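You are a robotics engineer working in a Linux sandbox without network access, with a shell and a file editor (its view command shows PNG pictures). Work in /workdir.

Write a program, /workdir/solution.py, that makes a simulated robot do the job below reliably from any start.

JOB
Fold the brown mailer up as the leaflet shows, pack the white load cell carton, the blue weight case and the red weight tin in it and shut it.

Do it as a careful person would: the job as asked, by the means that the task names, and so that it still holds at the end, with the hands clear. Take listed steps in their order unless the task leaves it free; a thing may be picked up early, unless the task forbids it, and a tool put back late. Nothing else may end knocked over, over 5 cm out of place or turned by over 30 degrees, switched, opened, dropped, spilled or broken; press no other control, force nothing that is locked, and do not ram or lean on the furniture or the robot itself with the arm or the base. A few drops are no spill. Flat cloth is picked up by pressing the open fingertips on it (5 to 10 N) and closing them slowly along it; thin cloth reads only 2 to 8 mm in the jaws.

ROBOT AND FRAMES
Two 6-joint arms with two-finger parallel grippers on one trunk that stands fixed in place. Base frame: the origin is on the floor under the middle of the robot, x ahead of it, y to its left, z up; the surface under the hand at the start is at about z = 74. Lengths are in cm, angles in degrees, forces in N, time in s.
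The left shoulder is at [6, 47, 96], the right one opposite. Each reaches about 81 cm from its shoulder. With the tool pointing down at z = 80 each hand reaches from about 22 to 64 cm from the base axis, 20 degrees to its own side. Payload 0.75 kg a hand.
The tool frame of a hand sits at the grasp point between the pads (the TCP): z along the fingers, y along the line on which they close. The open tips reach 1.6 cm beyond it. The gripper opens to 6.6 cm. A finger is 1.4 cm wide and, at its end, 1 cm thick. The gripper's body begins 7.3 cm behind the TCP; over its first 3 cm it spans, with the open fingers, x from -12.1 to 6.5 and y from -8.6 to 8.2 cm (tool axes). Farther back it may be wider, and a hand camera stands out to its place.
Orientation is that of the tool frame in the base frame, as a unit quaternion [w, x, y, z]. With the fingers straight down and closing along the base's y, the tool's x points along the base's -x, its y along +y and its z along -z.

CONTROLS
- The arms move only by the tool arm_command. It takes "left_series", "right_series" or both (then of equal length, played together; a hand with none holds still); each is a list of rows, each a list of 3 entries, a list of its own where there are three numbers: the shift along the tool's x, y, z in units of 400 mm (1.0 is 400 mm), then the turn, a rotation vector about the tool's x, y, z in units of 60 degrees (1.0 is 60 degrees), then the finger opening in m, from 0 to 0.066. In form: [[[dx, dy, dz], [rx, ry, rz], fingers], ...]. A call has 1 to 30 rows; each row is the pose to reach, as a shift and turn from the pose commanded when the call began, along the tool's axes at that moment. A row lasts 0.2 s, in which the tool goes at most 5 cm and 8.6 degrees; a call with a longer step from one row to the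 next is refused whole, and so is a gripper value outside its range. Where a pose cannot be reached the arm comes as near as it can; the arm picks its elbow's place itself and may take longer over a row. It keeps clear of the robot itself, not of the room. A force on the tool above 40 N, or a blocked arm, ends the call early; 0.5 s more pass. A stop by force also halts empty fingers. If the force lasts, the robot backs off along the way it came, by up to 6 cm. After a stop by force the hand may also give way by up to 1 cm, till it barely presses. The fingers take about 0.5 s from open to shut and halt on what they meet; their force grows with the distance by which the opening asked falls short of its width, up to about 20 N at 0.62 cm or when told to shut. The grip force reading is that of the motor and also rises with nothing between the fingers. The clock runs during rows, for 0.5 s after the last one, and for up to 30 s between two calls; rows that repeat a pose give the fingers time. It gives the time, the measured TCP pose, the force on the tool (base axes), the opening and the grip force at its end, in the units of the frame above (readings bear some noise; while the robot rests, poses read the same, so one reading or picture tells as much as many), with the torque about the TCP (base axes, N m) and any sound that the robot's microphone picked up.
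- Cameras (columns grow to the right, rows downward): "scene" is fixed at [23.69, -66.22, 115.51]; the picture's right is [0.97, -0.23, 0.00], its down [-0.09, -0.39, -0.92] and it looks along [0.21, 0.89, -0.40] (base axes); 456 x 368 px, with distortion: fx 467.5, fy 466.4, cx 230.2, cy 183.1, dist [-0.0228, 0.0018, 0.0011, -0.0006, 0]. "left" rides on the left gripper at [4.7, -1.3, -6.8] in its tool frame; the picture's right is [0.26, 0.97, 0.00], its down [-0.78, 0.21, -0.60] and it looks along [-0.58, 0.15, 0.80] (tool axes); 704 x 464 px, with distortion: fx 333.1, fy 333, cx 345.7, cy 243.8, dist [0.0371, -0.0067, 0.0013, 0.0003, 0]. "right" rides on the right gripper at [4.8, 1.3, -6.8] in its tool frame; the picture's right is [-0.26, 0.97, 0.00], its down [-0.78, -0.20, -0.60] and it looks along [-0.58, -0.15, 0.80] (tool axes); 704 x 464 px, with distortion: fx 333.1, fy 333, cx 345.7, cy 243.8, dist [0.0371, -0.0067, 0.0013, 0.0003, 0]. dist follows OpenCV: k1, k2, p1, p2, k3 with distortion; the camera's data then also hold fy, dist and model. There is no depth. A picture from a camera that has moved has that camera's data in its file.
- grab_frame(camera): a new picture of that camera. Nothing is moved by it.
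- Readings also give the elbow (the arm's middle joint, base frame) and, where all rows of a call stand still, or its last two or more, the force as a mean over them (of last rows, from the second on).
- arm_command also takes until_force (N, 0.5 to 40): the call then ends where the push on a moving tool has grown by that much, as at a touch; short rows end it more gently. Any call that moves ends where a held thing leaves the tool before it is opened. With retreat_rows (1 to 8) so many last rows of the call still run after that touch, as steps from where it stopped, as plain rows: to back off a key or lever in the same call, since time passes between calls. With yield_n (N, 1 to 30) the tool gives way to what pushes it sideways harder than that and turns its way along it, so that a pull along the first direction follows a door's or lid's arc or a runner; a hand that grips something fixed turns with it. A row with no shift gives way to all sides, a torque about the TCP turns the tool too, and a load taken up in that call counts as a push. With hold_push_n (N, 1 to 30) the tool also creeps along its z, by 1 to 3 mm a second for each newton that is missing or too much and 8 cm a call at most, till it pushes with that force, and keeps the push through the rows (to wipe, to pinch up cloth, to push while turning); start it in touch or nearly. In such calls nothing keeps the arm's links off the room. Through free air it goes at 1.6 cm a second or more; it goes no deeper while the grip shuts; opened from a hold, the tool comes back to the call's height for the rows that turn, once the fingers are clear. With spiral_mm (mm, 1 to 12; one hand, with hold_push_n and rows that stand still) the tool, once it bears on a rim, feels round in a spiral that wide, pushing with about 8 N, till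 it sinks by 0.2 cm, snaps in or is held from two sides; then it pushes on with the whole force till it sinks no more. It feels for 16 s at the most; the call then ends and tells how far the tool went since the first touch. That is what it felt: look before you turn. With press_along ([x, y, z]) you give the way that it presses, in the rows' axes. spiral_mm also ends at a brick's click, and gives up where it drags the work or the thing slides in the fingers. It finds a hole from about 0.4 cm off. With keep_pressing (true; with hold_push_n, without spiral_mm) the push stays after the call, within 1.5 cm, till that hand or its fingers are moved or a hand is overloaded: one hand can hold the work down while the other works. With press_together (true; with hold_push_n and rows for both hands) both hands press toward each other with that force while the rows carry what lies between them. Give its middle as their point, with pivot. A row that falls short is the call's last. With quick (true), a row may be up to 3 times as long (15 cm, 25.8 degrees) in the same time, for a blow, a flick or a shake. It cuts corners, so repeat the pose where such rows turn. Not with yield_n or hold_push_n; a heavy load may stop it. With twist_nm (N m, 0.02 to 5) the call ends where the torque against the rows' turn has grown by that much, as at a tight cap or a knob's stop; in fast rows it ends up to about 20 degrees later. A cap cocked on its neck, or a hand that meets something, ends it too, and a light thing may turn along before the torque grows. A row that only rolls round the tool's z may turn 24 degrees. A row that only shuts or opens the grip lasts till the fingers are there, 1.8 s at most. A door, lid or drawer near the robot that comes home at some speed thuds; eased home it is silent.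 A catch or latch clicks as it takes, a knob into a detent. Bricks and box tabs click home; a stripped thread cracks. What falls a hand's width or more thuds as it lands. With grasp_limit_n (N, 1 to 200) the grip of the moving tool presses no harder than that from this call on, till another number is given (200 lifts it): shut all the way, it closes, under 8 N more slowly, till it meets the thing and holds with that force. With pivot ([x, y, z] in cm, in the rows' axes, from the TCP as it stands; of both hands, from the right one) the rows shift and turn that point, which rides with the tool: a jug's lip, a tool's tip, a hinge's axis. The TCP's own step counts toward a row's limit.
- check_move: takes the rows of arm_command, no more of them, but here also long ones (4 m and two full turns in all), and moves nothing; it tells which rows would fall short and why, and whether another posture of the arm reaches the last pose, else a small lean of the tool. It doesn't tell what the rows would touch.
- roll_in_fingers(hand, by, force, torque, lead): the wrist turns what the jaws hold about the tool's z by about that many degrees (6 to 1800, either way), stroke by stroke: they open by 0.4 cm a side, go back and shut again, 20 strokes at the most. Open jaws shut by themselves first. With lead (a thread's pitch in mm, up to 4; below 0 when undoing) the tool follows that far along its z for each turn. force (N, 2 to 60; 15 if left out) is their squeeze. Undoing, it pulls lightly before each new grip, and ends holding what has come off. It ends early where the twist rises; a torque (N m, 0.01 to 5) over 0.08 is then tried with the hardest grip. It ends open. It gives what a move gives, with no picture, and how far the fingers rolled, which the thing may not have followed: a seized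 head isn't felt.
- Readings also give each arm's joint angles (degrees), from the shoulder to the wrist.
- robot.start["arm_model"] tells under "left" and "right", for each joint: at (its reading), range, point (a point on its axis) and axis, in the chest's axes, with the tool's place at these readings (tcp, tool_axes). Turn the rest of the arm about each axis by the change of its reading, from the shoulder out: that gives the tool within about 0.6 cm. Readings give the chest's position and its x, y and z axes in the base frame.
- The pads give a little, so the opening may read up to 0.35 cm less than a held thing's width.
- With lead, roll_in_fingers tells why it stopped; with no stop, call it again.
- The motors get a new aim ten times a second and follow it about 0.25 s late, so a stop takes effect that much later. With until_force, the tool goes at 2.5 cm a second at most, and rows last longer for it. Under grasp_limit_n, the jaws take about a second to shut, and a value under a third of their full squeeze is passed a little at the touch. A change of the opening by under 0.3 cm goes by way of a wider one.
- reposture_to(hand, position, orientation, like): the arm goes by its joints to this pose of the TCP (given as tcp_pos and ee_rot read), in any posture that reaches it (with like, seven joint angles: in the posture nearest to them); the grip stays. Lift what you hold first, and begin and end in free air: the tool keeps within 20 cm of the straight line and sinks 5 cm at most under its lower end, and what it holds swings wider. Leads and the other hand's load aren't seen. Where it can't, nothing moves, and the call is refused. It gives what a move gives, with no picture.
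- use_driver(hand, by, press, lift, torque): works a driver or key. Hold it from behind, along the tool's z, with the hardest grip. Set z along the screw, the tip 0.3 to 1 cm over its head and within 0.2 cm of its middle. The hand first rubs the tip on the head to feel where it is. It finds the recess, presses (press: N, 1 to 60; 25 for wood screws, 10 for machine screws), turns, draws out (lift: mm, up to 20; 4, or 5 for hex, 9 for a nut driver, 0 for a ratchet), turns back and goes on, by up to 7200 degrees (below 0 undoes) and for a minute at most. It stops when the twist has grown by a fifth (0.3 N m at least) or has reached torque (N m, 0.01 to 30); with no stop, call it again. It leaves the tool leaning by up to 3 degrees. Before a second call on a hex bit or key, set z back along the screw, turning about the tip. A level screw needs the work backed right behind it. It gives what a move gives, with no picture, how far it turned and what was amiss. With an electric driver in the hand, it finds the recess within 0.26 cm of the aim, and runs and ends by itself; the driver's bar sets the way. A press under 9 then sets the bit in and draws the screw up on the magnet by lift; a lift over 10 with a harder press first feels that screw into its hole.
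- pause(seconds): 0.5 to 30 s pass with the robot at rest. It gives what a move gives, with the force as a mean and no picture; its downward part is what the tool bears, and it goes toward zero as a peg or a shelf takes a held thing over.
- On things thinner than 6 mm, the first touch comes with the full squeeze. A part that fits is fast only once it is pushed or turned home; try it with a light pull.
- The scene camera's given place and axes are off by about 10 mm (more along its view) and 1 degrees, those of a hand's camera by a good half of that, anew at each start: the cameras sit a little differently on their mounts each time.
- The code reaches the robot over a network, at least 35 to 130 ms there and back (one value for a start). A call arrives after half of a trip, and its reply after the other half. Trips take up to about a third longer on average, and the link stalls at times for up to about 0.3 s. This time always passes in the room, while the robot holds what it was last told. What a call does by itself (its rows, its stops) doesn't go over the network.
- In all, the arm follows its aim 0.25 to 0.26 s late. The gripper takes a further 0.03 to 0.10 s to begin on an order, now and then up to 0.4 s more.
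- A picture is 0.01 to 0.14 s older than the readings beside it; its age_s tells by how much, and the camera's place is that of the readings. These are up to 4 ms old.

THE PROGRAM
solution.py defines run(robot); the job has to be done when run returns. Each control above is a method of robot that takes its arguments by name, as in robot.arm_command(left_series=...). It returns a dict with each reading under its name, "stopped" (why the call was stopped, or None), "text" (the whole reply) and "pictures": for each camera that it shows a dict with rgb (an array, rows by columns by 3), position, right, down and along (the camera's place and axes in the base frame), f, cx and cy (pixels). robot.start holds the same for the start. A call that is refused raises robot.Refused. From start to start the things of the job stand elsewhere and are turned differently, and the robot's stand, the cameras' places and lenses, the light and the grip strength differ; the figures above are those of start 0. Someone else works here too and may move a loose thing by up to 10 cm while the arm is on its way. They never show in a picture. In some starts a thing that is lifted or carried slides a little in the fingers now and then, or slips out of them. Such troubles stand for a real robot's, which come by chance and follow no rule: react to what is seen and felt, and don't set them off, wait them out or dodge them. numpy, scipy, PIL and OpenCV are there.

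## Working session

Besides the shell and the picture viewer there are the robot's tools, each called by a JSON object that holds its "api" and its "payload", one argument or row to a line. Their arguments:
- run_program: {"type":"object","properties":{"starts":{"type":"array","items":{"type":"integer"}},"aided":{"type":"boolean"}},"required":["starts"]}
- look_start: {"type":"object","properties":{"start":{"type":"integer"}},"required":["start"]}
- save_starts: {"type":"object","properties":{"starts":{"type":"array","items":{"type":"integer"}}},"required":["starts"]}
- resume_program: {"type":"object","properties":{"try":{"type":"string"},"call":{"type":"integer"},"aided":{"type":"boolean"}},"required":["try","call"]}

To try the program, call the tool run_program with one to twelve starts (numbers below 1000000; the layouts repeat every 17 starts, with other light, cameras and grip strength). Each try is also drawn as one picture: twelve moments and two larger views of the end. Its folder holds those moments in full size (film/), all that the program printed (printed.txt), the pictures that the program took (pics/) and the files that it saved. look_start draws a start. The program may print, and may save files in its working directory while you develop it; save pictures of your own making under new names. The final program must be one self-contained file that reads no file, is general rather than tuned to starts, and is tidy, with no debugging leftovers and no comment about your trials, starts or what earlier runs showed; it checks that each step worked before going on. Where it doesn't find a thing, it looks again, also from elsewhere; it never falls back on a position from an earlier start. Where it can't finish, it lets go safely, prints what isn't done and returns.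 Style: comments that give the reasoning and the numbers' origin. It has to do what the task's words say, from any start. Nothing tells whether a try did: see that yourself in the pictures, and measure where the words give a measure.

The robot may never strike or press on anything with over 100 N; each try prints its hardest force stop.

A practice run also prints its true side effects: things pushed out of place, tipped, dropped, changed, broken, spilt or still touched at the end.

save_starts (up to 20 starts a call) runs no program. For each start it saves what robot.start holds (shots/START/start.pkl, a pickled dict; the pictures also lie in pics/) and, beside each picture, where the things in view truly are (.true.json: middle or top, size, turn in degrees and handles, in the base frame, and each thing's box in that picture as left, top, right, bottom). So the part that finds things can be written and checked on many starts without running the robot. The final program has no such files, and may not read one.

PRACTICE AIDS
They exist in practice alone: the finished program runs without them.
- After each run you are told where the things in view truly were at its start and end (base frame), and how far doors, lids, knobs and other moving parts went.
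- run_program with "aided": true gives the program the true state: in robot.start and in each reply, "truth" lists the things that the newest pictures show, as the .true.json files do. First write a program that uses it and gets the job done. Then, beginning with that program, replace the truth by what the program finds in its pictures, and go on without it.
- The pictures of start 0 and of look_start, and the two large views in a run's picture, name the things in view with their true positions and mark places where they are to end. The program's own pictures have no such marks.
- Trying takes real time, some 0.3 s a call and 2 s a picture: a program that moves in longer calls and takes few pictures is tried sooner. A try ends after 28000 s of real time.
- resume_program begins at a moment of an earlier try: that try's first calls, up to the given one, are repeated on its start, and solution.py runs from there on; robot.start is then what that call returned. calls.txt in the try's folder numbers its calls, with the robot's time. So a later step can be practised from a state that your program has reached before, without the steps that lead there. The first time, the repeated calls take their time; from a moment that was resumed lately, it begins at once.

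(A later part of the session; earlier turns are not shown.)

```bash
cd /workdir; cat src/30_mailer.py src/40_space.py src/55_table.py src/60_job.py
```

```text
# ---------------------------------------------------------------------------------------------- the mailer

# The mailer's frame lies on the table under the middle of its floor, with X towards the lid and Y to the
# left. Panels are given as they lie in the flat blank; the sizes are the blank's own, measured in pictures.
CARD = 0.3
Panel = namedtuple('Panel', 'parent hinge axis outline')


def blank_panels():
    def mirrored(half):
        return half + [(x, -y) for x, y in half[::-1]]

    ear = [(5.9, 8.5), (5.9, 13.2), (6.3, 13.65), (9.6, 13.65), (11.0, 11.05), (11.15, 8.5)]
    table = {  # name: parent, a point on the crease, the way outward from it, outline
        'base': (None, (0, 0), (1, 0), mirrored([(-5.65, 8.82), (5.65, 8.82)])),
        'front': ('base', (-5.65, 0), (-1, 0), mirrored([(-5.65, 8.5), (-11.35, 8.5)])),
        'back': ('base', (5.65, 0), (1, 0), mirrored([(5.65, 8.5), (11.42, 8.5)])),
        'lid': ('back', (11.42, 0), (1, 0), mirrored([(11.42, 7.7), (22.35, 7.7)])),
        'tuck': ('lid', (22.35, 0), (1, 0),
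                 mirrored([(22.35, 7.25), (25.3, 7.25), (26.2, 7.07), (26.93, 6.58), (27.42, 5.85), (27.6, 4.95)]))}
    for hand in HANDS:
        for name, (parent, y, outline) in {
                'front ear': ('front', 8.5, [(-x, y) for x, y in ear]),
                'back ear': ('back', 8.5, ear),
                'outer': ('base', 8.82, [(-5.78, 8.82), (-5.78, 14.65), (5.78, 14.65), (5.78, 8.82)]),
                'top': (hand + ' outer', 14.65, [(-5.35, 14.65), (-5.35, 15.3), (5.35, 15.3), (5.35, 14.65)]),
                'inner': (hand + ' top', 15.3, [(-5.35, 15.3), (-5.05, 20.78), (5.05, 20.78), (5.35, 15.3)]),
                'wing': ('lid', 7.7, [(11.7, 7.7), (11.75, 8.35), (12.1, 9.1), (12.7, 10.05), (14.2, 11.3),
                                      (16.25, 12.55), (20.0, 12.55), (21.75, 7.7)])}.items():
            s = SIDE[hand]
            table[f'{hand} {name}'] = (parent, (0, s * y), (0, s), [(a, s * b) for a, b in outline])
    return {name: Panel(parent, vec(*hinge, CARD / 2), np.cross(vec(*outward, 0), EZ), np.array(outline, float))
            for name, (parent, hinge, outward, outline) in table.items()}


PANELS = blank_panels()
CREASES = list(PANELS)[1:]


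def frames(angles):
    """For each panel, the pose that takes its points from the flat blank to the mailer folded so."""
    result = {'base': np.eye(4)}
    for name in CREASES:
        parent, hinge, axis, _ = PANELS[name]
        R = turn(axis * angles.get(name, 0))
        result[name] = result[parent] @ pose(hinge - R @ hinge, R)
    return result


def along_outline(outline, spacing):
    """Points round a polygon, and the direction of the edge at each."""
    points, directions = [], []
    for a, b in zip(outline, np.roll(outline, -1, 0)):
        count = max(1, round(np.linalg.norm(b - a) / spacing))
        points += [a + (b - a) * (k + 0.5) / count for k in range(count)]
        directions += [unit(b - a)] * count
    return np.array(points), np.array(directions)


def cover(outline, heights, spacing=0.8):
    """Points spread over a polygon at each of the heights."""
    grid = itertools.product(*[np.arange(low, high, spacing) for low, high in zip(outline.min(0), outline.max(0))])
    inside = [p for p in grid if cv2.pointPolygonTest(outline.astype(np.float32), p, False) > 0]
    points = np.vstack([outline, along_outline(outline, spacing)[0], *inside])
    return np.vstack([np.c_[points, np.full(len(points), z)] for z in heights])


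PANEL_POINTS = {name: cover(panel.outline, [CARD / 2]) for name, panel in PANELS.items()}


class Mailer:
    """Where the mailer is believed to be, and how far each crease is folded (inward counts up)."""

    def __init__(self, place):
        self.place = vec(*place)
        self.angles = dict.fromkeys(CREASES, 0.0)

    @property
    def state(self):
        return np.r_[self.place, list(self.angles.values())]

    @state.setter
    def state(self, values):
        self.place, self.angles = values[:3], dict(zip(CREASES, values[3:]))

    @property
    def pose(self):
        return flat_pose(*self.place)

    def at(self, p, R=np.eye(3)):
        return self.pose @ pose(p, R)

    def frames(self, changes=None):
        """The panels' poses in the base frame, with some creases at other angles if wanted."""
        M = self.pose
        return {name: M @ F for name, F in frames({**self.angles, **(changes or {})}).items()}

    def points(self, changes=None):
        return np.vstack([apply(F, PANEL_POINTS[name]) for name, F in self.frames(changes).items()])


# ---------------------------------------------------------------------------------------------- free space

# Rows of x, y, z and radius in the tips' frame: balls that cover one finger (y from its pad), and the rest
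# of the hand: the jaws' rail, the block that reaches to x = -11.7, the camera and the wrist.
FINGER_BALLS = np.array([(0, 0.45, -0.6, 0.75)] + [(s * x, y, z, r) for s in (1, -1) for x, y, z, r in (
    (0.5, 0.5, -1.8, 0.7), (0.9, 0.75, -3.2, 0.9), (1.2, 1.05, -4.8, 1.15), (1.5, 1.25, -6.8, 1.45))])
BODY_BALLS = np.array([(-9.2, 0, -12.9, 3.1), (-5.5, 0, -13.2, 2.3), (5.0, 0, -9.8, 2.5)]
                      + [(x, y, -10.3, 2.1) for x in (-1.2, 1.2) for y in (-6, -3, 0, 3, 6)]
                      + [(0, 0, z, 3.9) for z in (-14.5, -18, -21.6)])
FOREARM_RADIUS = 3.5
SELF_MARGIN = 2.0  # the robot itself refuses to come closer to its other arm or its stand
STAND_FRONT, STAND_TOP = 18.0, 83.0
FAR_LIMIT = 65.0  # the arms work short of the table's far side, where tall things such as the leaflet stand


def arm_balls(arm, q, grip, cargo=()):
    """The centres (postures, balls, 3) and radii of balls round the hand, its cargo and the forearm."""
    fingers = FINGER_BALLS + vec(0, grip / 2, 0, 0)
    balls = np.vstack([BODY_BALLS, fingers, fingers * vec(1, -1, 1, 1), *cargo])
    L = links(arm.hand, np.atleast_2d(q) + arm.offset)
    hand = balls[:, :3] @ L.tip[:, :3, :3].transpose(0, 2, 1) + L.tip[:, None, :3, 3]
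    wrist, elbow = L.origins[:, 3:4], L.origins[:, 2:3]
    forearm = wrist + (elbow - wrist) * steps(0, 1, 7)[:, None]
    return apply(arm.base, np.concatenate([hand, forearm], 1)), np.r_[balls[:, 3], [FOREARM_RADIUS] * 7]


class Space:
    """The room that one arm has among the obstacles' points and beside the other arm."""

    def __init__(self, arm, other, points, grip, cargo=()):
        self.arm, self.grip, self.cargo = arm, grip, cargo
        self.tree = cKDTree(points)
        centres, self.other_radii = arm_balls(other, other.q, other.grip)
        self.other_centres = centres[0]

    def clearance(self, q, body_only=False):
        """The least clearance at each posture; three degrees from a joint's end count as one cm."""
        centres, radii = arm_balls(self.arm, q, self.grip, self.cargo)
        x, z = centres[..., 0], centres[..., 2]
        room = np.minimum(self.tree.query(centres, distance_upper_bound=9)[0] - CARD / 2, z - TABLE)
        if body_only:
            room[:, len(BODY_BALLS):-7] = 9
        other = cdist(centres.reshape(-1, 3), self.other_centres) - self.other_radii
        stand = np.hypot(np.maximum(x - STAND_FRONT, 0), np.maximum(z - STAND_TOP, 0))
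        robot = np.minimum(other.min(1).reshape(x.shape), stand) - SELF_MARGIN
        room = np.minimum.reduce([room, robot, FAR_LIMIT + (z - TABLE) / 4 - x]) - radii
        # With the wrist sharply bent, the hand's block can meet its own forearm.
        own = np.linalg.norm(centres[:, :1] - centres[:, -7:], axis=-1).min(1) - radii[0] - FOREARM_RADIUS
        return np.minimum.reduce([room.min(1), own, joint_margin(np.atleast_2d(q)) / 3])

    def stride(self, qa, qb, pace=3.5):
        """Postures from qa to qb by the joints, close enough to be rows."""
        tips = self.arm.place(np.vstack([qa, steps(qa, qb, 6)]))
        distance, angle = np.max([gap(A, B) for A, B in zip(tips, tips[1:])], 0) * 6
        return steps(qa, qb, math.ceil(max(distance / pace, angle / 7.2, 0.1)))

    def route(self, goal, rng, margin=2.0):
        """Corners of a clear way to the goal: the shortest through raised and random postures, or None."""
        ends = [self.arm.q, goal]
        nodes = list(ends)
        for q in ends:
            T = self.arm.place(q)
            nodes += [self.arm.joints(shift(0, 0, up) @ T @ shift(0, 0, -back))
                      for up, back in ((4, 0), (9, 0), (16, 0), (0, 4), (4, 8))]
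        for spread in (10, 20, 35):
            bases = np.array(nodes[:12])[rng.integers(12, size=(2, 150))]
            samples = bases[0] + (bases[1] - bases[0]) * rng.random((150, 1))
            samples += rng.normal(size=(150, 6)) * spread * vec(0.7, 0.7, 0.7, 1, 1, 1.3)
            nodes += list(samples[self.clearance(samples) > margin + 1][:30])
            # A leg may be as tight as its ends are: the way begins and ends close to the work.
            needs = np.minimum(self.clearance(np.array(nodes)) - 0.15, margin)
            cost = cdist(*[np.array(nodes) * vec(1, 1, 0.8, 0.4, 0.5, 0.4)] * 2) + 6
            cost *= 1 + (margin - np.minimum.outer(needs, needs)) / 2
            barred = np.flatnonzero(needs[2:] < 0.8) + 2
            cost[barred], cost[:, barred] = 0, 0
            checked = set()
            for _ in range(120):
                after = dijkstra(cost, indices=1, return_predecessors=True)[1]
                if after[0] < 0:
                    break
                chain = [0]
                while chain[-1] != 1:
                    chain.append(after[chain[-1]])
                for a, b in set(zip(chain, chain[1:])) - checked:
                    leg = self.stride(nodes[a], nodes[b], 1.2)
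                    done = np.linalg.norm(self.arm.place(leg)[:, :3, 3] - self.arm.place(
                        np.array([nodes[a], nodes[b]]))[:, None, :3, 3], axis=-1)
                    if (self.clearance(leg) < np.minimum((needs[[a, b], None] + done / 8).min(0), margin)).any():
                        cost[a, b] = cost[b, a] = 0
                        break
                    checked.add((a, b))
                else:
                    return [nodes[k] for k in chain]
        return None


# ---------------------------------------------------------------------------------------------- the table

ITEM_HEIGHT = 1.7
BEARINGS = np.array([cos_sin(angle) for angle in range(0, 360, 10)])


class Item:
    """One of the things to pack, and where it was last seen: x, y and the heading of its length."""

    def __init__(self, name, colour, length, width):
        self.name, self.colour, self.length, self.width = name, colour, length, width
        self.round = length == width
        square = np.array([(1, 1), (-1, 1), (-1, -1), (1, -1)])
        self.outline = (BEARINGS if self.round else square) * vec(length, width) / 2
        self.place, self.level = None, 0.0  # level: how far above the table it stands

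    def points(self, place=None):
        T = shift(0, 0, self.level) @ flat_pose(*(self.place if place is None else place))
        return apply(T, cover(self.outline, (0.3, ITEM_HEIGHT - CARD / 2), 0.7))

    def candidates(self, view):
        """The places of all blobs in the view that have this item's colour and size, each with its misfit."""
        mask = cv2.morphologyEx((getattr(view, self.colour) > 0.5).astype(np.uint8), cv2.MORPH_CLOSE, np.ones((3, 3)))
        prism = np.vstack([np.c_[self.outline, np.full(len(self.outline), self.level + z)] for z in (0.1, ITEM_HEIGHT)])
        for contour in cv2.findContours(mask, cv2.RETR_LIST, cv2.CHAIN_APPROX_SIMPLE)[0]:
            hull = cv2.convexHull(contour)
            footprint = view.ground(hull[:, 0], TABLE + self.level + ITEM_HEIGHT * 0.7)[:, :2].astype(np.float32)
            distance = np.linalg.norm(np.r_[footprint.mean(0), TABLE] - view.camera[:3, 3])
            if distance > 55 or not 0.55 < cv2.contourArea(footprint) / (self.length * self.width) < 2:
                continue
            # All three have a white top or label, which tape rolls and spacers lack.
            inside = cv2.fillConvexPoly(np.zeros_like(mask), hull, 1) > 0
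            if view.white[inside].mean() < (0.75 if self.colour == 'white' else 0.12):
                continue
            if self.colour == 'white' and (view.red + view.blue)[cv2.dilate(inside.astype(np.uint8), np.ones((7, 7))) > 0].mean() > 0.08:
                continue
            centre, sides, angle = cv2.minAreaRect(footprint)
            extents = (hull[:, 0] @ BEARINGS.T).max(0) + 0.5
            fit = least_squares(lambda place: ((view.project(apply(flat_pose(*place), prism)) @ BEARINGS.T).max(0) - extents)
                                * distance / view.lens[0, 0], (*centre, angle + 90 * (sides[0] < sides[1])),
                                loss='soft_l1', f_scale=0.2, x_scale=(1, 1, 15))
            yield math.sqrt((fit.fun ** 2).mean()), fit.x


# ---------------------------------------------------------------------------------------------- the job

class Worker(Hands):
    """Moves the hands about the table and looks at it."""

    def __init__(self, robot):
        super().__init__(robot)
        self.rng = np.random.default_rng(0)
        self.mailer = None
        self.clutter = np.zeros((0, 3))

    def space(self, hand, grip=None, changes=None, cargo=()):
        arm = self.arm[hand]
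        points = [self.clutter, self.mailer.points(changes)]
        return Space(arm, self.arm[OTHER[hand]], np.vstack(points), arm.grip if grip is None else grip, cargo)

    def fly(self, hand, T, grip=None, cargo=(), pace=3.5):
        """Go to T through free air; the jaws take their new opening on the way."""
        arm = self.arm[hand]
        grip = arm.grip if grip is None else grip
        space = self.space(hand, max(grip, arm.grip), cargo=cargo)
        corners = space.route(arm.joints(T), self.rng)
        if corners is None:
            raise Snag(f'the {hand} hand has no clear way')
        path = np.vstack([space.stride(a, b, pace) for a, b in zip(corners, corners[1:])])
        arm.bias *= 0.5
        return self.play({hand: [Row(P, grip) for P in arm.place(path)] + [Row(T, grip)]}, free=True)

    def roomiest(self, hand, options, stages):
        """The option that leaves the hand most room; a stage is (pose of an option, grip, changed creases)."""
        room = np.min([self.space(hand, grip, changes).clearance(
            self.arm[hand].joints(np.array([pose_of(option) for option in options])), body_only=True)
            for pose_of, grip, changes in stages], 0)
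        return options[int(np.argmax(room))], room.max()
```

```bash
cd /workdir; cat src/50_vision.py
```

```text
# ---------------------------------------------------------------------------------------------- pictures

def ramp(value, low, high):
    return np.clip((value - low) / (high - low), 0, 1)


def sample(image, uv):
    """The image's values at sub-pixel places, and 0 outside it."""
    return ndimage.map_coordinates(image, [uv[..., 1], uv[..., 0]], order=1, mode='constant')


class Eye:
    """A pinhole camera at a pose in the base frame."""

    def __init__(self, lens, size, camera):
        self.lens, self.size, self.camera = lens, size, camera

    def project(self, points):
        local = (points - self.camera[:3, 3]) @ self.camera[:3, :3]
        return local[..., :2] / np.maximum(local[..., 2:], 1) * self.lens.diagonal()[:2] + self.lens[:2, 2]

    def slope(self, points, normals):
        """How fast each point's image moves along its normal as the point moves (pixels per cm)."""
        uv = self.project(points)
        return np.stack([((self.project(points + d / 100) - uv) * normals).sum(-1) * 100 for d in np.eye(3)], -1)

    def paint(self, corners, splits, scale=1):
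        """The silhouette of convex polygons, scale times smaller than the picture."""
        mask = np.zeros((self.size[1] // scale, self.size[0] // scale), np.uint8)
        for polygon in np.split((((self.project(corners) + 0.5) / scale - 0.5) * 16).astype(np.int32), splits):
            cv2.fillConvexPoly(mask, polygon, 1, shift=4)
        return mask

    def shadow(self, centres, radii):
        """The part of the picture that these balls hide."""
        mask = np.zeros(self.size[::-1], np.uint8)
        depths = (centres - self.camera[:3, 3]) @ self.camera[:3, 2]
        for uv, depth, radius in zip(self.project(centres), depths, radii):
            if depth > radius + 1:
                cv2.circle(mask, uv.astype(int).tolist(), int(self.lens[0, 0] * radius / depth), 1, -1)
        return mask

    def ground(self, uv, z=TABLE):
        """Where the pixels' rays meet the level z; rays above the horizon end far away."""
        rays = np.c_[(uv - self.lens[:2, 2]) / self.lens.diagonal()[:2], np.ones(len(uv))] @ self.camera[:3, :3].T
        return self.camera[:3, 3] + rays * (z - self.camera[2, 3]) / np.minimum(rays[:, 2:], -0.01)


class View(Eye):
    """A hand camera's picture, freed of distortion and sorted into colours.

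    Ratios of the colour channels keep their value in shade, so the classes are cut in their logarithms:
    red to blue is 0.4 to 0.9 on the card and under 0.2 on the green mat, the grey robot and white things.
    """

    def __init__(self, picture, arm):
        lens = np.array([[picture['f'], 0, picture['cx']], [0, picture['fy'], picture['cy']], [0, 0, 1]])
        rgb = cv2.undistort(picture['rgb'], lens, np.asarray(picture['dist'], float))
        axes = Rotation.from_matrix(np.c_[picture['right'], picture['down'], picture['along']]).as_matrix()
        self.hand, self.grip = arm.hand, arm.grip
        self.q = solve(arm.hand, pose(picture['position'], axes) @ inv(MOUNT[arm.hand]))
        super().__init__(lens, rgb.shape[1::-1], arm.place(self.q) @ arm.mount)
        smooth = cv2.GaussianBlur(rgb.astype(np.float32), (0, 0), 0.8) + 4
        r, g, b = np.moveaxis(np.log(smooth), -1, 0)
        self.light, warm, green = smooth[..., 1], r - b, g - (r + b) / 2
        # The mat fills much of every picture, so it serves to take out the camera's colour cast.
        greenish = (green > 0.09) & (abs(warm) < 0.2) & (self.light > 50)
        mat_warm, mat_green, mat_light = ([np.median(v[greenish]) for v in (warm, green, self.light)]
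                                          if greenish.mean() > 0.02 else (0, 0.17, 110))
        warm, red = warm - mat_warm, r - g - mat_warm / 2
        self.card = ramp(warm, 0.14, 0.42) * (red > 0.17 * warm - 0.1 * (warm < 0.42)) * (red < 0.72 * warm)
        self.card *= self.light > 12
        self.mat = ((green > 0.55 * mat_green) & (abs(warm) < 0.2) & (red < -0.05)).astype(np.float32)
        self.red = ramp(red, 0.3, 0.6) * (red > 0.72 * warm)
        self.blue = ramp(-warm, 0.35, 0.7) * (b - g > 0.15)
        grey = (1 - self.mat) * (abs(warm) < 0.22) * (abs(green) < 0.2)
        self.white = (grey * ramp(self.light / mat_light, 0.6, 0.8)).astype(np.float32)
        self.dark = np.maximum(grey - self.white, self.light <= 12).astype(np.float32)  # the robot, mostly
        # Evidence for the mailer's silhouette; the robot may hide anything, so it counts neither way.
        self.evidence = self.card - self.mat - self.white
        self.coarse = cv2.resize(self.evidence, (self.size[0] // 2, self.size[1] // 2), interpolation=cv2.INTER_AREA)

    def level(self, image, low, high, step, z=TABLE):
        """The image as a map of the level z, indexed by x and y from low to high."""
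        x, y = np.meshgrid(*[np.arange(a, b, step) for a, b in zip(low, high)], indexing='ij')
        points = np.stack([x, y, np.full(x.shape, z)], -1)
        ahead = unit(points - self.camera[:3, 3]) @ self.camera[:3, 2] > 0.3
        return (sample(image, self.project(points)) * ahead).astype(np.float32)

    def crossings(self, inside, uv, normals, radius, hiding):
        """How far along each normal the inside class ends, and whether it ends there in plain sight."""
        offsets = np.arange(-radius - 3, radius + 4.0)
        places = uv[:, None] + normals[:, None] * offsets[:, None]
        profile, hidden = sample(inside, places), 1 - sample(1 - hiding, places)
        n = len(offsets) - 7
        before, after = profile[:, 3:3 + n], profile[:, 4:4 + n]
        ends = ((before >= 0.5) & (after < 0.5) & (profile[:, :n] + profile[:, 1:n + 1] > 1.1)
                & (profile[:, 6:6 + n] + profile[:, 7:] < 0.7) & (hidden[:, 6:6 + n] + hidden[:, 7:] < 0.8))
        found = offsets[3:3 + n] + (before - 0.5) / np.maximum(before - after, 1e-6)
        nearest = np.where(ends, abs(found), np.inf).argmin(1)
        rows = np.arange(len(uv))
        return np.where(ends.any(1), found[rows, nearest], 0), ends.any(1)

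    def finger_crossings(self, uv, normals, radius):
        """Likewise for the steepest rise from a dark finger to a lighter background."""
        offsets = np.arange(-radius - 3, radius + 3.1, 0.5)
        profile = sample(self.light, uv[:, None] + normals[:, None] * offsets[:, None])
        inner, outer = profile[:, :-12], profile[:, 12:]
        rise = np.log((profile[:, 8:-4] + 1) / (profile[:, 4:-8] + 1)) * ((inner < 70) & (outer > inner + 30))
        found = offsets[6:-6][(rise * (1 - 0.2 * abs(offsets[6:-6]) / radius)).argmax(1)]
        steepness, middles = np.maximum(np.diff(profile), 0) ** 2 + 1e-9, offsets[1:] - 0.25
        for _ in range(2):
            found = np.average(np.broadcast_to(middles, steepness.shape), 1,
                               steepness * (abs(middles - found[:, None]) < 2.6))
        return found, rise.max(1) > 0.22


def settle(jacobian, offsets, prior, pull, scale):
    """One Gauss-Newton step on edge offsets with outliers weighted down: the step, information and weights.

    Neighbouring edge points share their errors, so each counts as if it were good to 1.5 pixels only.
    """
    weights = np.ones(len(offsets))
    for width in (4, 2, 1, 1):
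        information = jacobian.T @ (jacobian * weights[:, None]) / max(1.5, scale) ** 2
        step = np.linalg.solve(information + prior, jacobian.T @ (weights * offsets) / max(1.5, scale) ** 2 + pull)
        weights = 1 / (1 + ((offsets - jacobian @ step) / (scale * width)) ** 2) ** 2
    return step, information, weights


def camera_jacobian(camera, points, slopes):
    """How the edge offsets change with a twist of the camera."""
    return -np.c_[np.radians(np.cross(points - camera[:3, 3], slopes)) @ camera[:3, :3], slopes @ camera[:3, :3]]


def outward(eye, points, directions, inner):
    """The images of edge points, and the edge's normals there that lead away from the inner points."""
    uv = eye.project(points)
    normals = unit(eye.project(points + directions / 20) - uv)[:, ::-1] * vec(1, -1)
    return uv, normals * np.sign(((uv - eye.project(inner)) * normals).sum(1))[:, None]


# ---------------------------------------------------------------------------------------------- the mailer in pictures

SWAY = vec(0.15, 0.15, 0.15, 0.08, 0.08, 0.08)  # a calibrated camera's twist from where it is thought to be


def rim_table():
    rims = [along_outline(panel.outline, 0.5) for panel in PANELS.values()]
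    owner = np.concatenate([np.full(len(points), k) for k, (points, _) in enumerate(rims)])
    points, directions = (np.pad(np.vstack(part), ((0, 0), (0, 1))) for part in zip(*rims))
    centres = np.array([(*panel.outline.mean(0), CARD / 2) for panel in PANELS.values()])
    return owner, points, directions, centres[owner]


def carried_by(name):
    return [] if name == 'base' else carried_by(PANELS[name].parent) + [name]


RIM_PANEL, RIM_POINTS, RIM_DIRECTIONS, RIM_CENTRES = rim_table()
CARRIES = np.array([[crease in carried_by(name) for crease in CREASES] for name in PANELS])
FACES = [(k, np.c_[panel.outline, np.full(len(panel.outline), z)])
         for k, panel in enumerate(PANELS.values()) for z in (0, CARD)]
FACE_PANEL = np.concatenate([np.full(len(corners), k) for k, corners in FACES])
FACE_CORNERS = np.vstack([corners for _, corners in FACES])
FACE_SPLITS = np.cumsum([len(corners) for _, corners in FACES])[:-1]


def face_corners(panel_poses):
    F = np.array(list(panel_poses.values()))[FACE_PANEL]
    return np.einsum('nij,nj->ni', F[:, :3, :3], FACE_CORNERS) + F[:, :3, 3]


def silhouette(eye, mailer):
    """Points on the mailer's outline in the picture: pixels, normals, and how they move along these with
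    the mailer's state (place and creases) and with a twist of the camera."""
    panel_poses = mailer.frames()
    F = np.array(list(panel_poses.values()))[RIM_PANEL]
    low, directions, inner = (np.einsum('nij,nj->ni', F[:, :3, :3], v) for v in (RIM_POINTS, RIM_DIRECTIONS, RIM_CENTRES))
    low, inner, across = low + F[:, :3, 3], inner + F[:, :3, 3], F[:, :3, 2] * CARD
    uv, normals = outward(eye, low + across / 2, directions, inner)
    # Of the card's two faces, the one that sticks out farther makes the outline.
    upper = ((eye.project(low + across) - uv) * normals).sum(1) > 0
    points = low + across * upper[:, None]
    uv = eye.project(points)
    mask = eye.paint(face_corners(panel_poses), FACE_SPLITS)
    keep = ((sample(mask, uv + 2.5 * normals) == 0) & (sample(mask, uv + 6 * normals) == 0)
            & (uv > 4).all(1) & (uv < vec(*eye.size) - 5).all(1))
    points, uv, normals = points[keep], uv[keep], normals[keep]
    slopes = eye.slope(points, normals)
    screws = [(mailer.pose[:3, 3], EZ)] + [(apply(panel_poses[name], PANELS[name].hinge),
                                            panel_poses[name][:3, :3] @ PANELS[name].axis) for name in CREASES]
    turns = np.radians(np.stack([np.cross(points - hinge, slopes) @ axis for hinge, axis in screws], 1))
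    turns[:, 1:] *= CARRIES[RIM_PANEL[keep]]
    return uv, normals, np.c_[slopes[:, :2], turns], camera_jacobian(eye.camera, points, slopes)


def fit_outline(mailer, views, expected, spread, sway, radii):
    """Move the mailer and, within sway, the cameras until its outline lies on the card's edges.

    Returns the information that the edges gave, and the share of the outline in plain sight that they fit.
    """
    size = len(spread)
    prior = np.diag(np.r_[spread, np.tile(sway, len(views))] ** -2.0)
    cameras, twists = [view.camera for view in views], np.zeros((len(views), 6))
    for radius in radii:
        rows, offsets, in_sight = [], [], 0
        for k, view in enumerate(views):
            uv, normals, by_state, by_camera = silhouette(view, mailer)
            found, good = view.crossings(view.card, uv, normals, radius, view.dark)
            rows.append(np.c_[by_state, np.pad(by_camera, ((0, 0), (6 * k, 6 * (len(views) - 1 - k))))][good])
            offsets.append(found[good])
            in_sight += (good | (sample(view.dark, uv + 4 * normals) + sample(view.dark, uv - 4 * normals) < 0.5)).sum()
        pull = prior @ np.r_[expected - mailer.state, -twists.ravel()]
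        step, information, weights = settle(np.vstack(rows), np.concatenate(offsets), prior, pull, max(1.2, radius / 3))
        mailer.state, twists = mailer.state + step[:size], twists + step[size:].reshape(-1, 6)
        for view, camera, correction in zip(views, cameras, twists):
            view.camera = camera @ twist(correction)
    return information, (weights > 0.25).sum() / max(in_sight, 60)


def overlap(mailer, views):
    """The evidence for card that the mailer's silhouette covers; 30 coarse pixels make about a square cm."""
    corners = face_corners(mailer.frames())
    return sum(view.coarse[view.paint(corners, FACE_SPLITS, 2) > 0].sum() for view in views) / 30


def track(mailer, views, expected, spread):
    """Fit the mailer to the views. Returns how uncertain each quantity still is, and the outline's share that fits.

    Edges only pull from close by, so each uncertain quantity is first tried over its whole range, parents
    before their flaps. A flap may then cover for an error of its parent, so a parent is also tried with its
    flaps put back, and there are three rounds.
    """
    def score(state):
        mailer.state = state
        return overlap(mailer, views) - (((state - expected) / spread) ** 2).sum() * 0.7

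    size, cameras = len(spread), [view.camera for view in views]
    loose = np.flatnonzero(spread > np.r_[0.2, 0.2, 1, np.full(len(CREASES), 3)])
    rivals = np.zeros(size)
    for stage in range(3):
        best = mailer.state
        for k in np.r_[loose[loose < 6], loose] if stage == 0 else loose[loose >= 3]:
            centre = expected[k] if k >= 3 else best[k]
            values = np.r_[best[k], centre + np.linspace(-3, 3, 13 if k < 3 else 25) * spread[k]]
            flaps = np.r_[[False] * 3, CARRIES[1:, k - 3]] if k >= 3 else np.zeros(size, bool)
            bases = [best, np.where(flaps, expected, best)][:1 + (flaps[loose].sum() > 1)]
            states = np.array([np.where(np.arange(size) == k, value, base) for base in bases for value in values])
            scores = np.array([score(state) for state in states])
            best = states[scores.argmax()]
            # A flap seen edge on or against other card fits about as well at other angles.
            rivals[k] = np.average((states[:, k] - best[k]) ** 2, weights=np.exp((scores - scores.max()) / 1.5)) ** 0.5
        mailer.state = best
        for view, camera in zip(views, cameras):
            view.camera = camera
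        information, share = fit_outline(mailer, views, expected, spread, SWAY, (12, 6, 4) if stage < 2 else (5, 3, 3))
    rivals[:3] = 0
    return np.maximum(doubts(information, spread), rivals), share


def regain(mailer, views):
    """Search 14 cm and 45 degrees round the mailer's last place for where it covers most card."""
    def score(place):
        mailer.place = place
        return overlap(mailer, views)

    shifts = itertools.product(range(-14, 15, 2), range(-14, 15, 2), range(-45, 46, 15))
    mailer.place = max(mailer.place + np.array(list(shifts)), key=score)


def doubts(information, spread):
    """The standard deviations that are left of spread after edges with this information."""
    sways = np.resize(SWAY, len(information) - len(spread))
    return np.sqrt(np.linalg.inv(information + np.diag(np.r_[spread, sways] ** -2.0)).diagonal()[:len(spread)])


def find_blank(view):
    """The place of the flat blank by a search of the whole table, and how much of it shows there."""
    step, low, reach = 0.5, vec(-5, -50), 60
    evidence = view.level(view.evidence, low, (95, 80), step)
    best = (0, None)
    for heading in range(-180, 180, 4):
        template = np.zeros((2 * reach + 1,) * 2, np.float32)
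        for panel in PANELS.values():
            corners = panel.outline @ turn(EZ * heading)[:2, :2].T / step + reach
            cv2.fillConvexPoly(template, (corners[:, ::-1] * 16).astype(np.int32), 1, shift=4)
        # The leaflet and the table's rim are brown too, so card that goes on past the outline counts against it.
        margin = cv2.dilate(template, np.ones((9, 9))) - template
        score = cv2.matchTemplate(evidence, template - margin / 2, cv2.TM_CCORR) / (template.sum() + margin.sum() / 2)
        cell = np.unravel_index(score.argmax(), score.shape)
        best = max(best, (score[cell], (*(low + (vec(*cell) + reach) * step), heading)), key=lambda pair: pair[0])
    return best[1], best[0]


# ---------------------------------------------------------------------------------------------- calibration

def finger_edges(grip):
    """Points and directions on the two long edges and the end of each open finger, and a point inside it."""
    runs = [((-0.146, -0.028, 0), (-0.345, 0.092, -1), np.linspace(0.25, 2.8, 12)),
            ((0.818, 0.091, 0), (0.209, 0.408, -1), np.linspace(0.2, 2.0, 12)),
            ((0.336, -0.005, -0.026), (1, 0.022, 0.041), np.linspace(-0.35, 0.35, 6))]
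    edges = np.array([(vec(*start) + vec(*way) * s + EY * grip / 2, way, (0.336, grip / 2 + 0.3, -1.2))
                      for start, way, lengths in runs for s in lengths])
    return np.moveaxis(np.vstack([edges, edges * vec(1, -1, 1)]), 1, 0)


def fit_mount(views):
    """The camera's twist on its mount, from the dark fingers' outline in its pictures, and its information."""
    prior = np.diag(vec(0.4, 0.4, 0.6, 0.4, 0.4, 0.7) ** -2)
    correction = np.zeros(6)
    for radius in (45, 30, 15, 8, 4, 3):
        rows, offsets = [], []
        for view in views:
            eye = Eye(view.lens, view.size, MOUNT[view.hand] @ twist(correction))
            points, directions, inner = finger_edges(view.grip)
            uv, normals = outward(eye, points, directions, inner)
            offset, good = view.finger_crossings(uv, normals, radius)
            rows.append(camera_jacobian(eye.camera, points, eye.slope(points, normals))[good])
            offsets.append(offset[good])
        step, information, _ = settle(np.vstack(rows), np.concatenate(offsets), prior, -prior @ correction,
                                      max(0.8, radius / 4))
        correction += step
    return correction, information * 4 / len(views) + prior


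Sighting = namedtuple('Sighting', 'hand q camera root rest')  # camera in the blank's frame; rest numbers its places


def calibrate(arms, mounts, sightings, places):
    """Fit each arm's joint offsets, base and camera mount, and the blank's places, to the sightings."""
    middle = shift(35, 0, TABLE)
    hands, q, cameras, weights, rests = (np.array(column) for column in zip(*sightings))

    def unpack(x):
        for k, arm in enumerate(arms.values()):
            offset, base, mount = x[18 * k:18 * k + 18].reshape(3, 6)
            arm.offset, arm.base, arm.mount = offset, middle @ twist(base) @ inv(middle), MOUNT[arm.hand] @ twist(mount)
        return x[36:].reshape(-1, 3)

    def misfits(x):
        blank = np.array([flat_pose(*place) for place in unpack(x)])[list(rests)]
        told = np.where(np.equal(hands, 'left')[:, None, None], *[arm.place(q) @ arm.mount for arm in arms.values()])
        errors = np.linalg.inv(blank @ cameras) @ told
        return np.einsum('nij,nj->ni', weights, np.c_[turn_of(errors[:, :3, :3]), errors[:, :3, 3]])

    def residuals(x):
        # The joints read up to 3 degrees off, and a shoulder stands some 0.5 degrees and 0.5 cm off.
        priors = [np.r_[x[18 * k:18 * k + 12] / np.repeat([2.0, 0.5], 6), roots[hand] @ (x[18 * k + 12:18 * k + 18] - mean)]
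                  for k, (hand, (mean, _)) in enumerate(mounts.items())]
        return np.r_[misfits(x).ravel(), np.concatenate(priors), (x[36:] - np.ravel(places)) / 20]

    roots = {hand: np.linalg.cholesky(information).T for hand, (_, information) in mounts.items()}
    start = np.concatenate([np.r_[arm.offset, np.zeros(6), mounts[hand][0]] for hand, arm in arms.items()] + list(places))
    x = least_squares(residuals, start, loss='soft_l1', f_scale=2, x_scale='jac', max_nfev=25).x
    return np.linalg.norm(misfits(x), axis=1), list(unpack(x))
```

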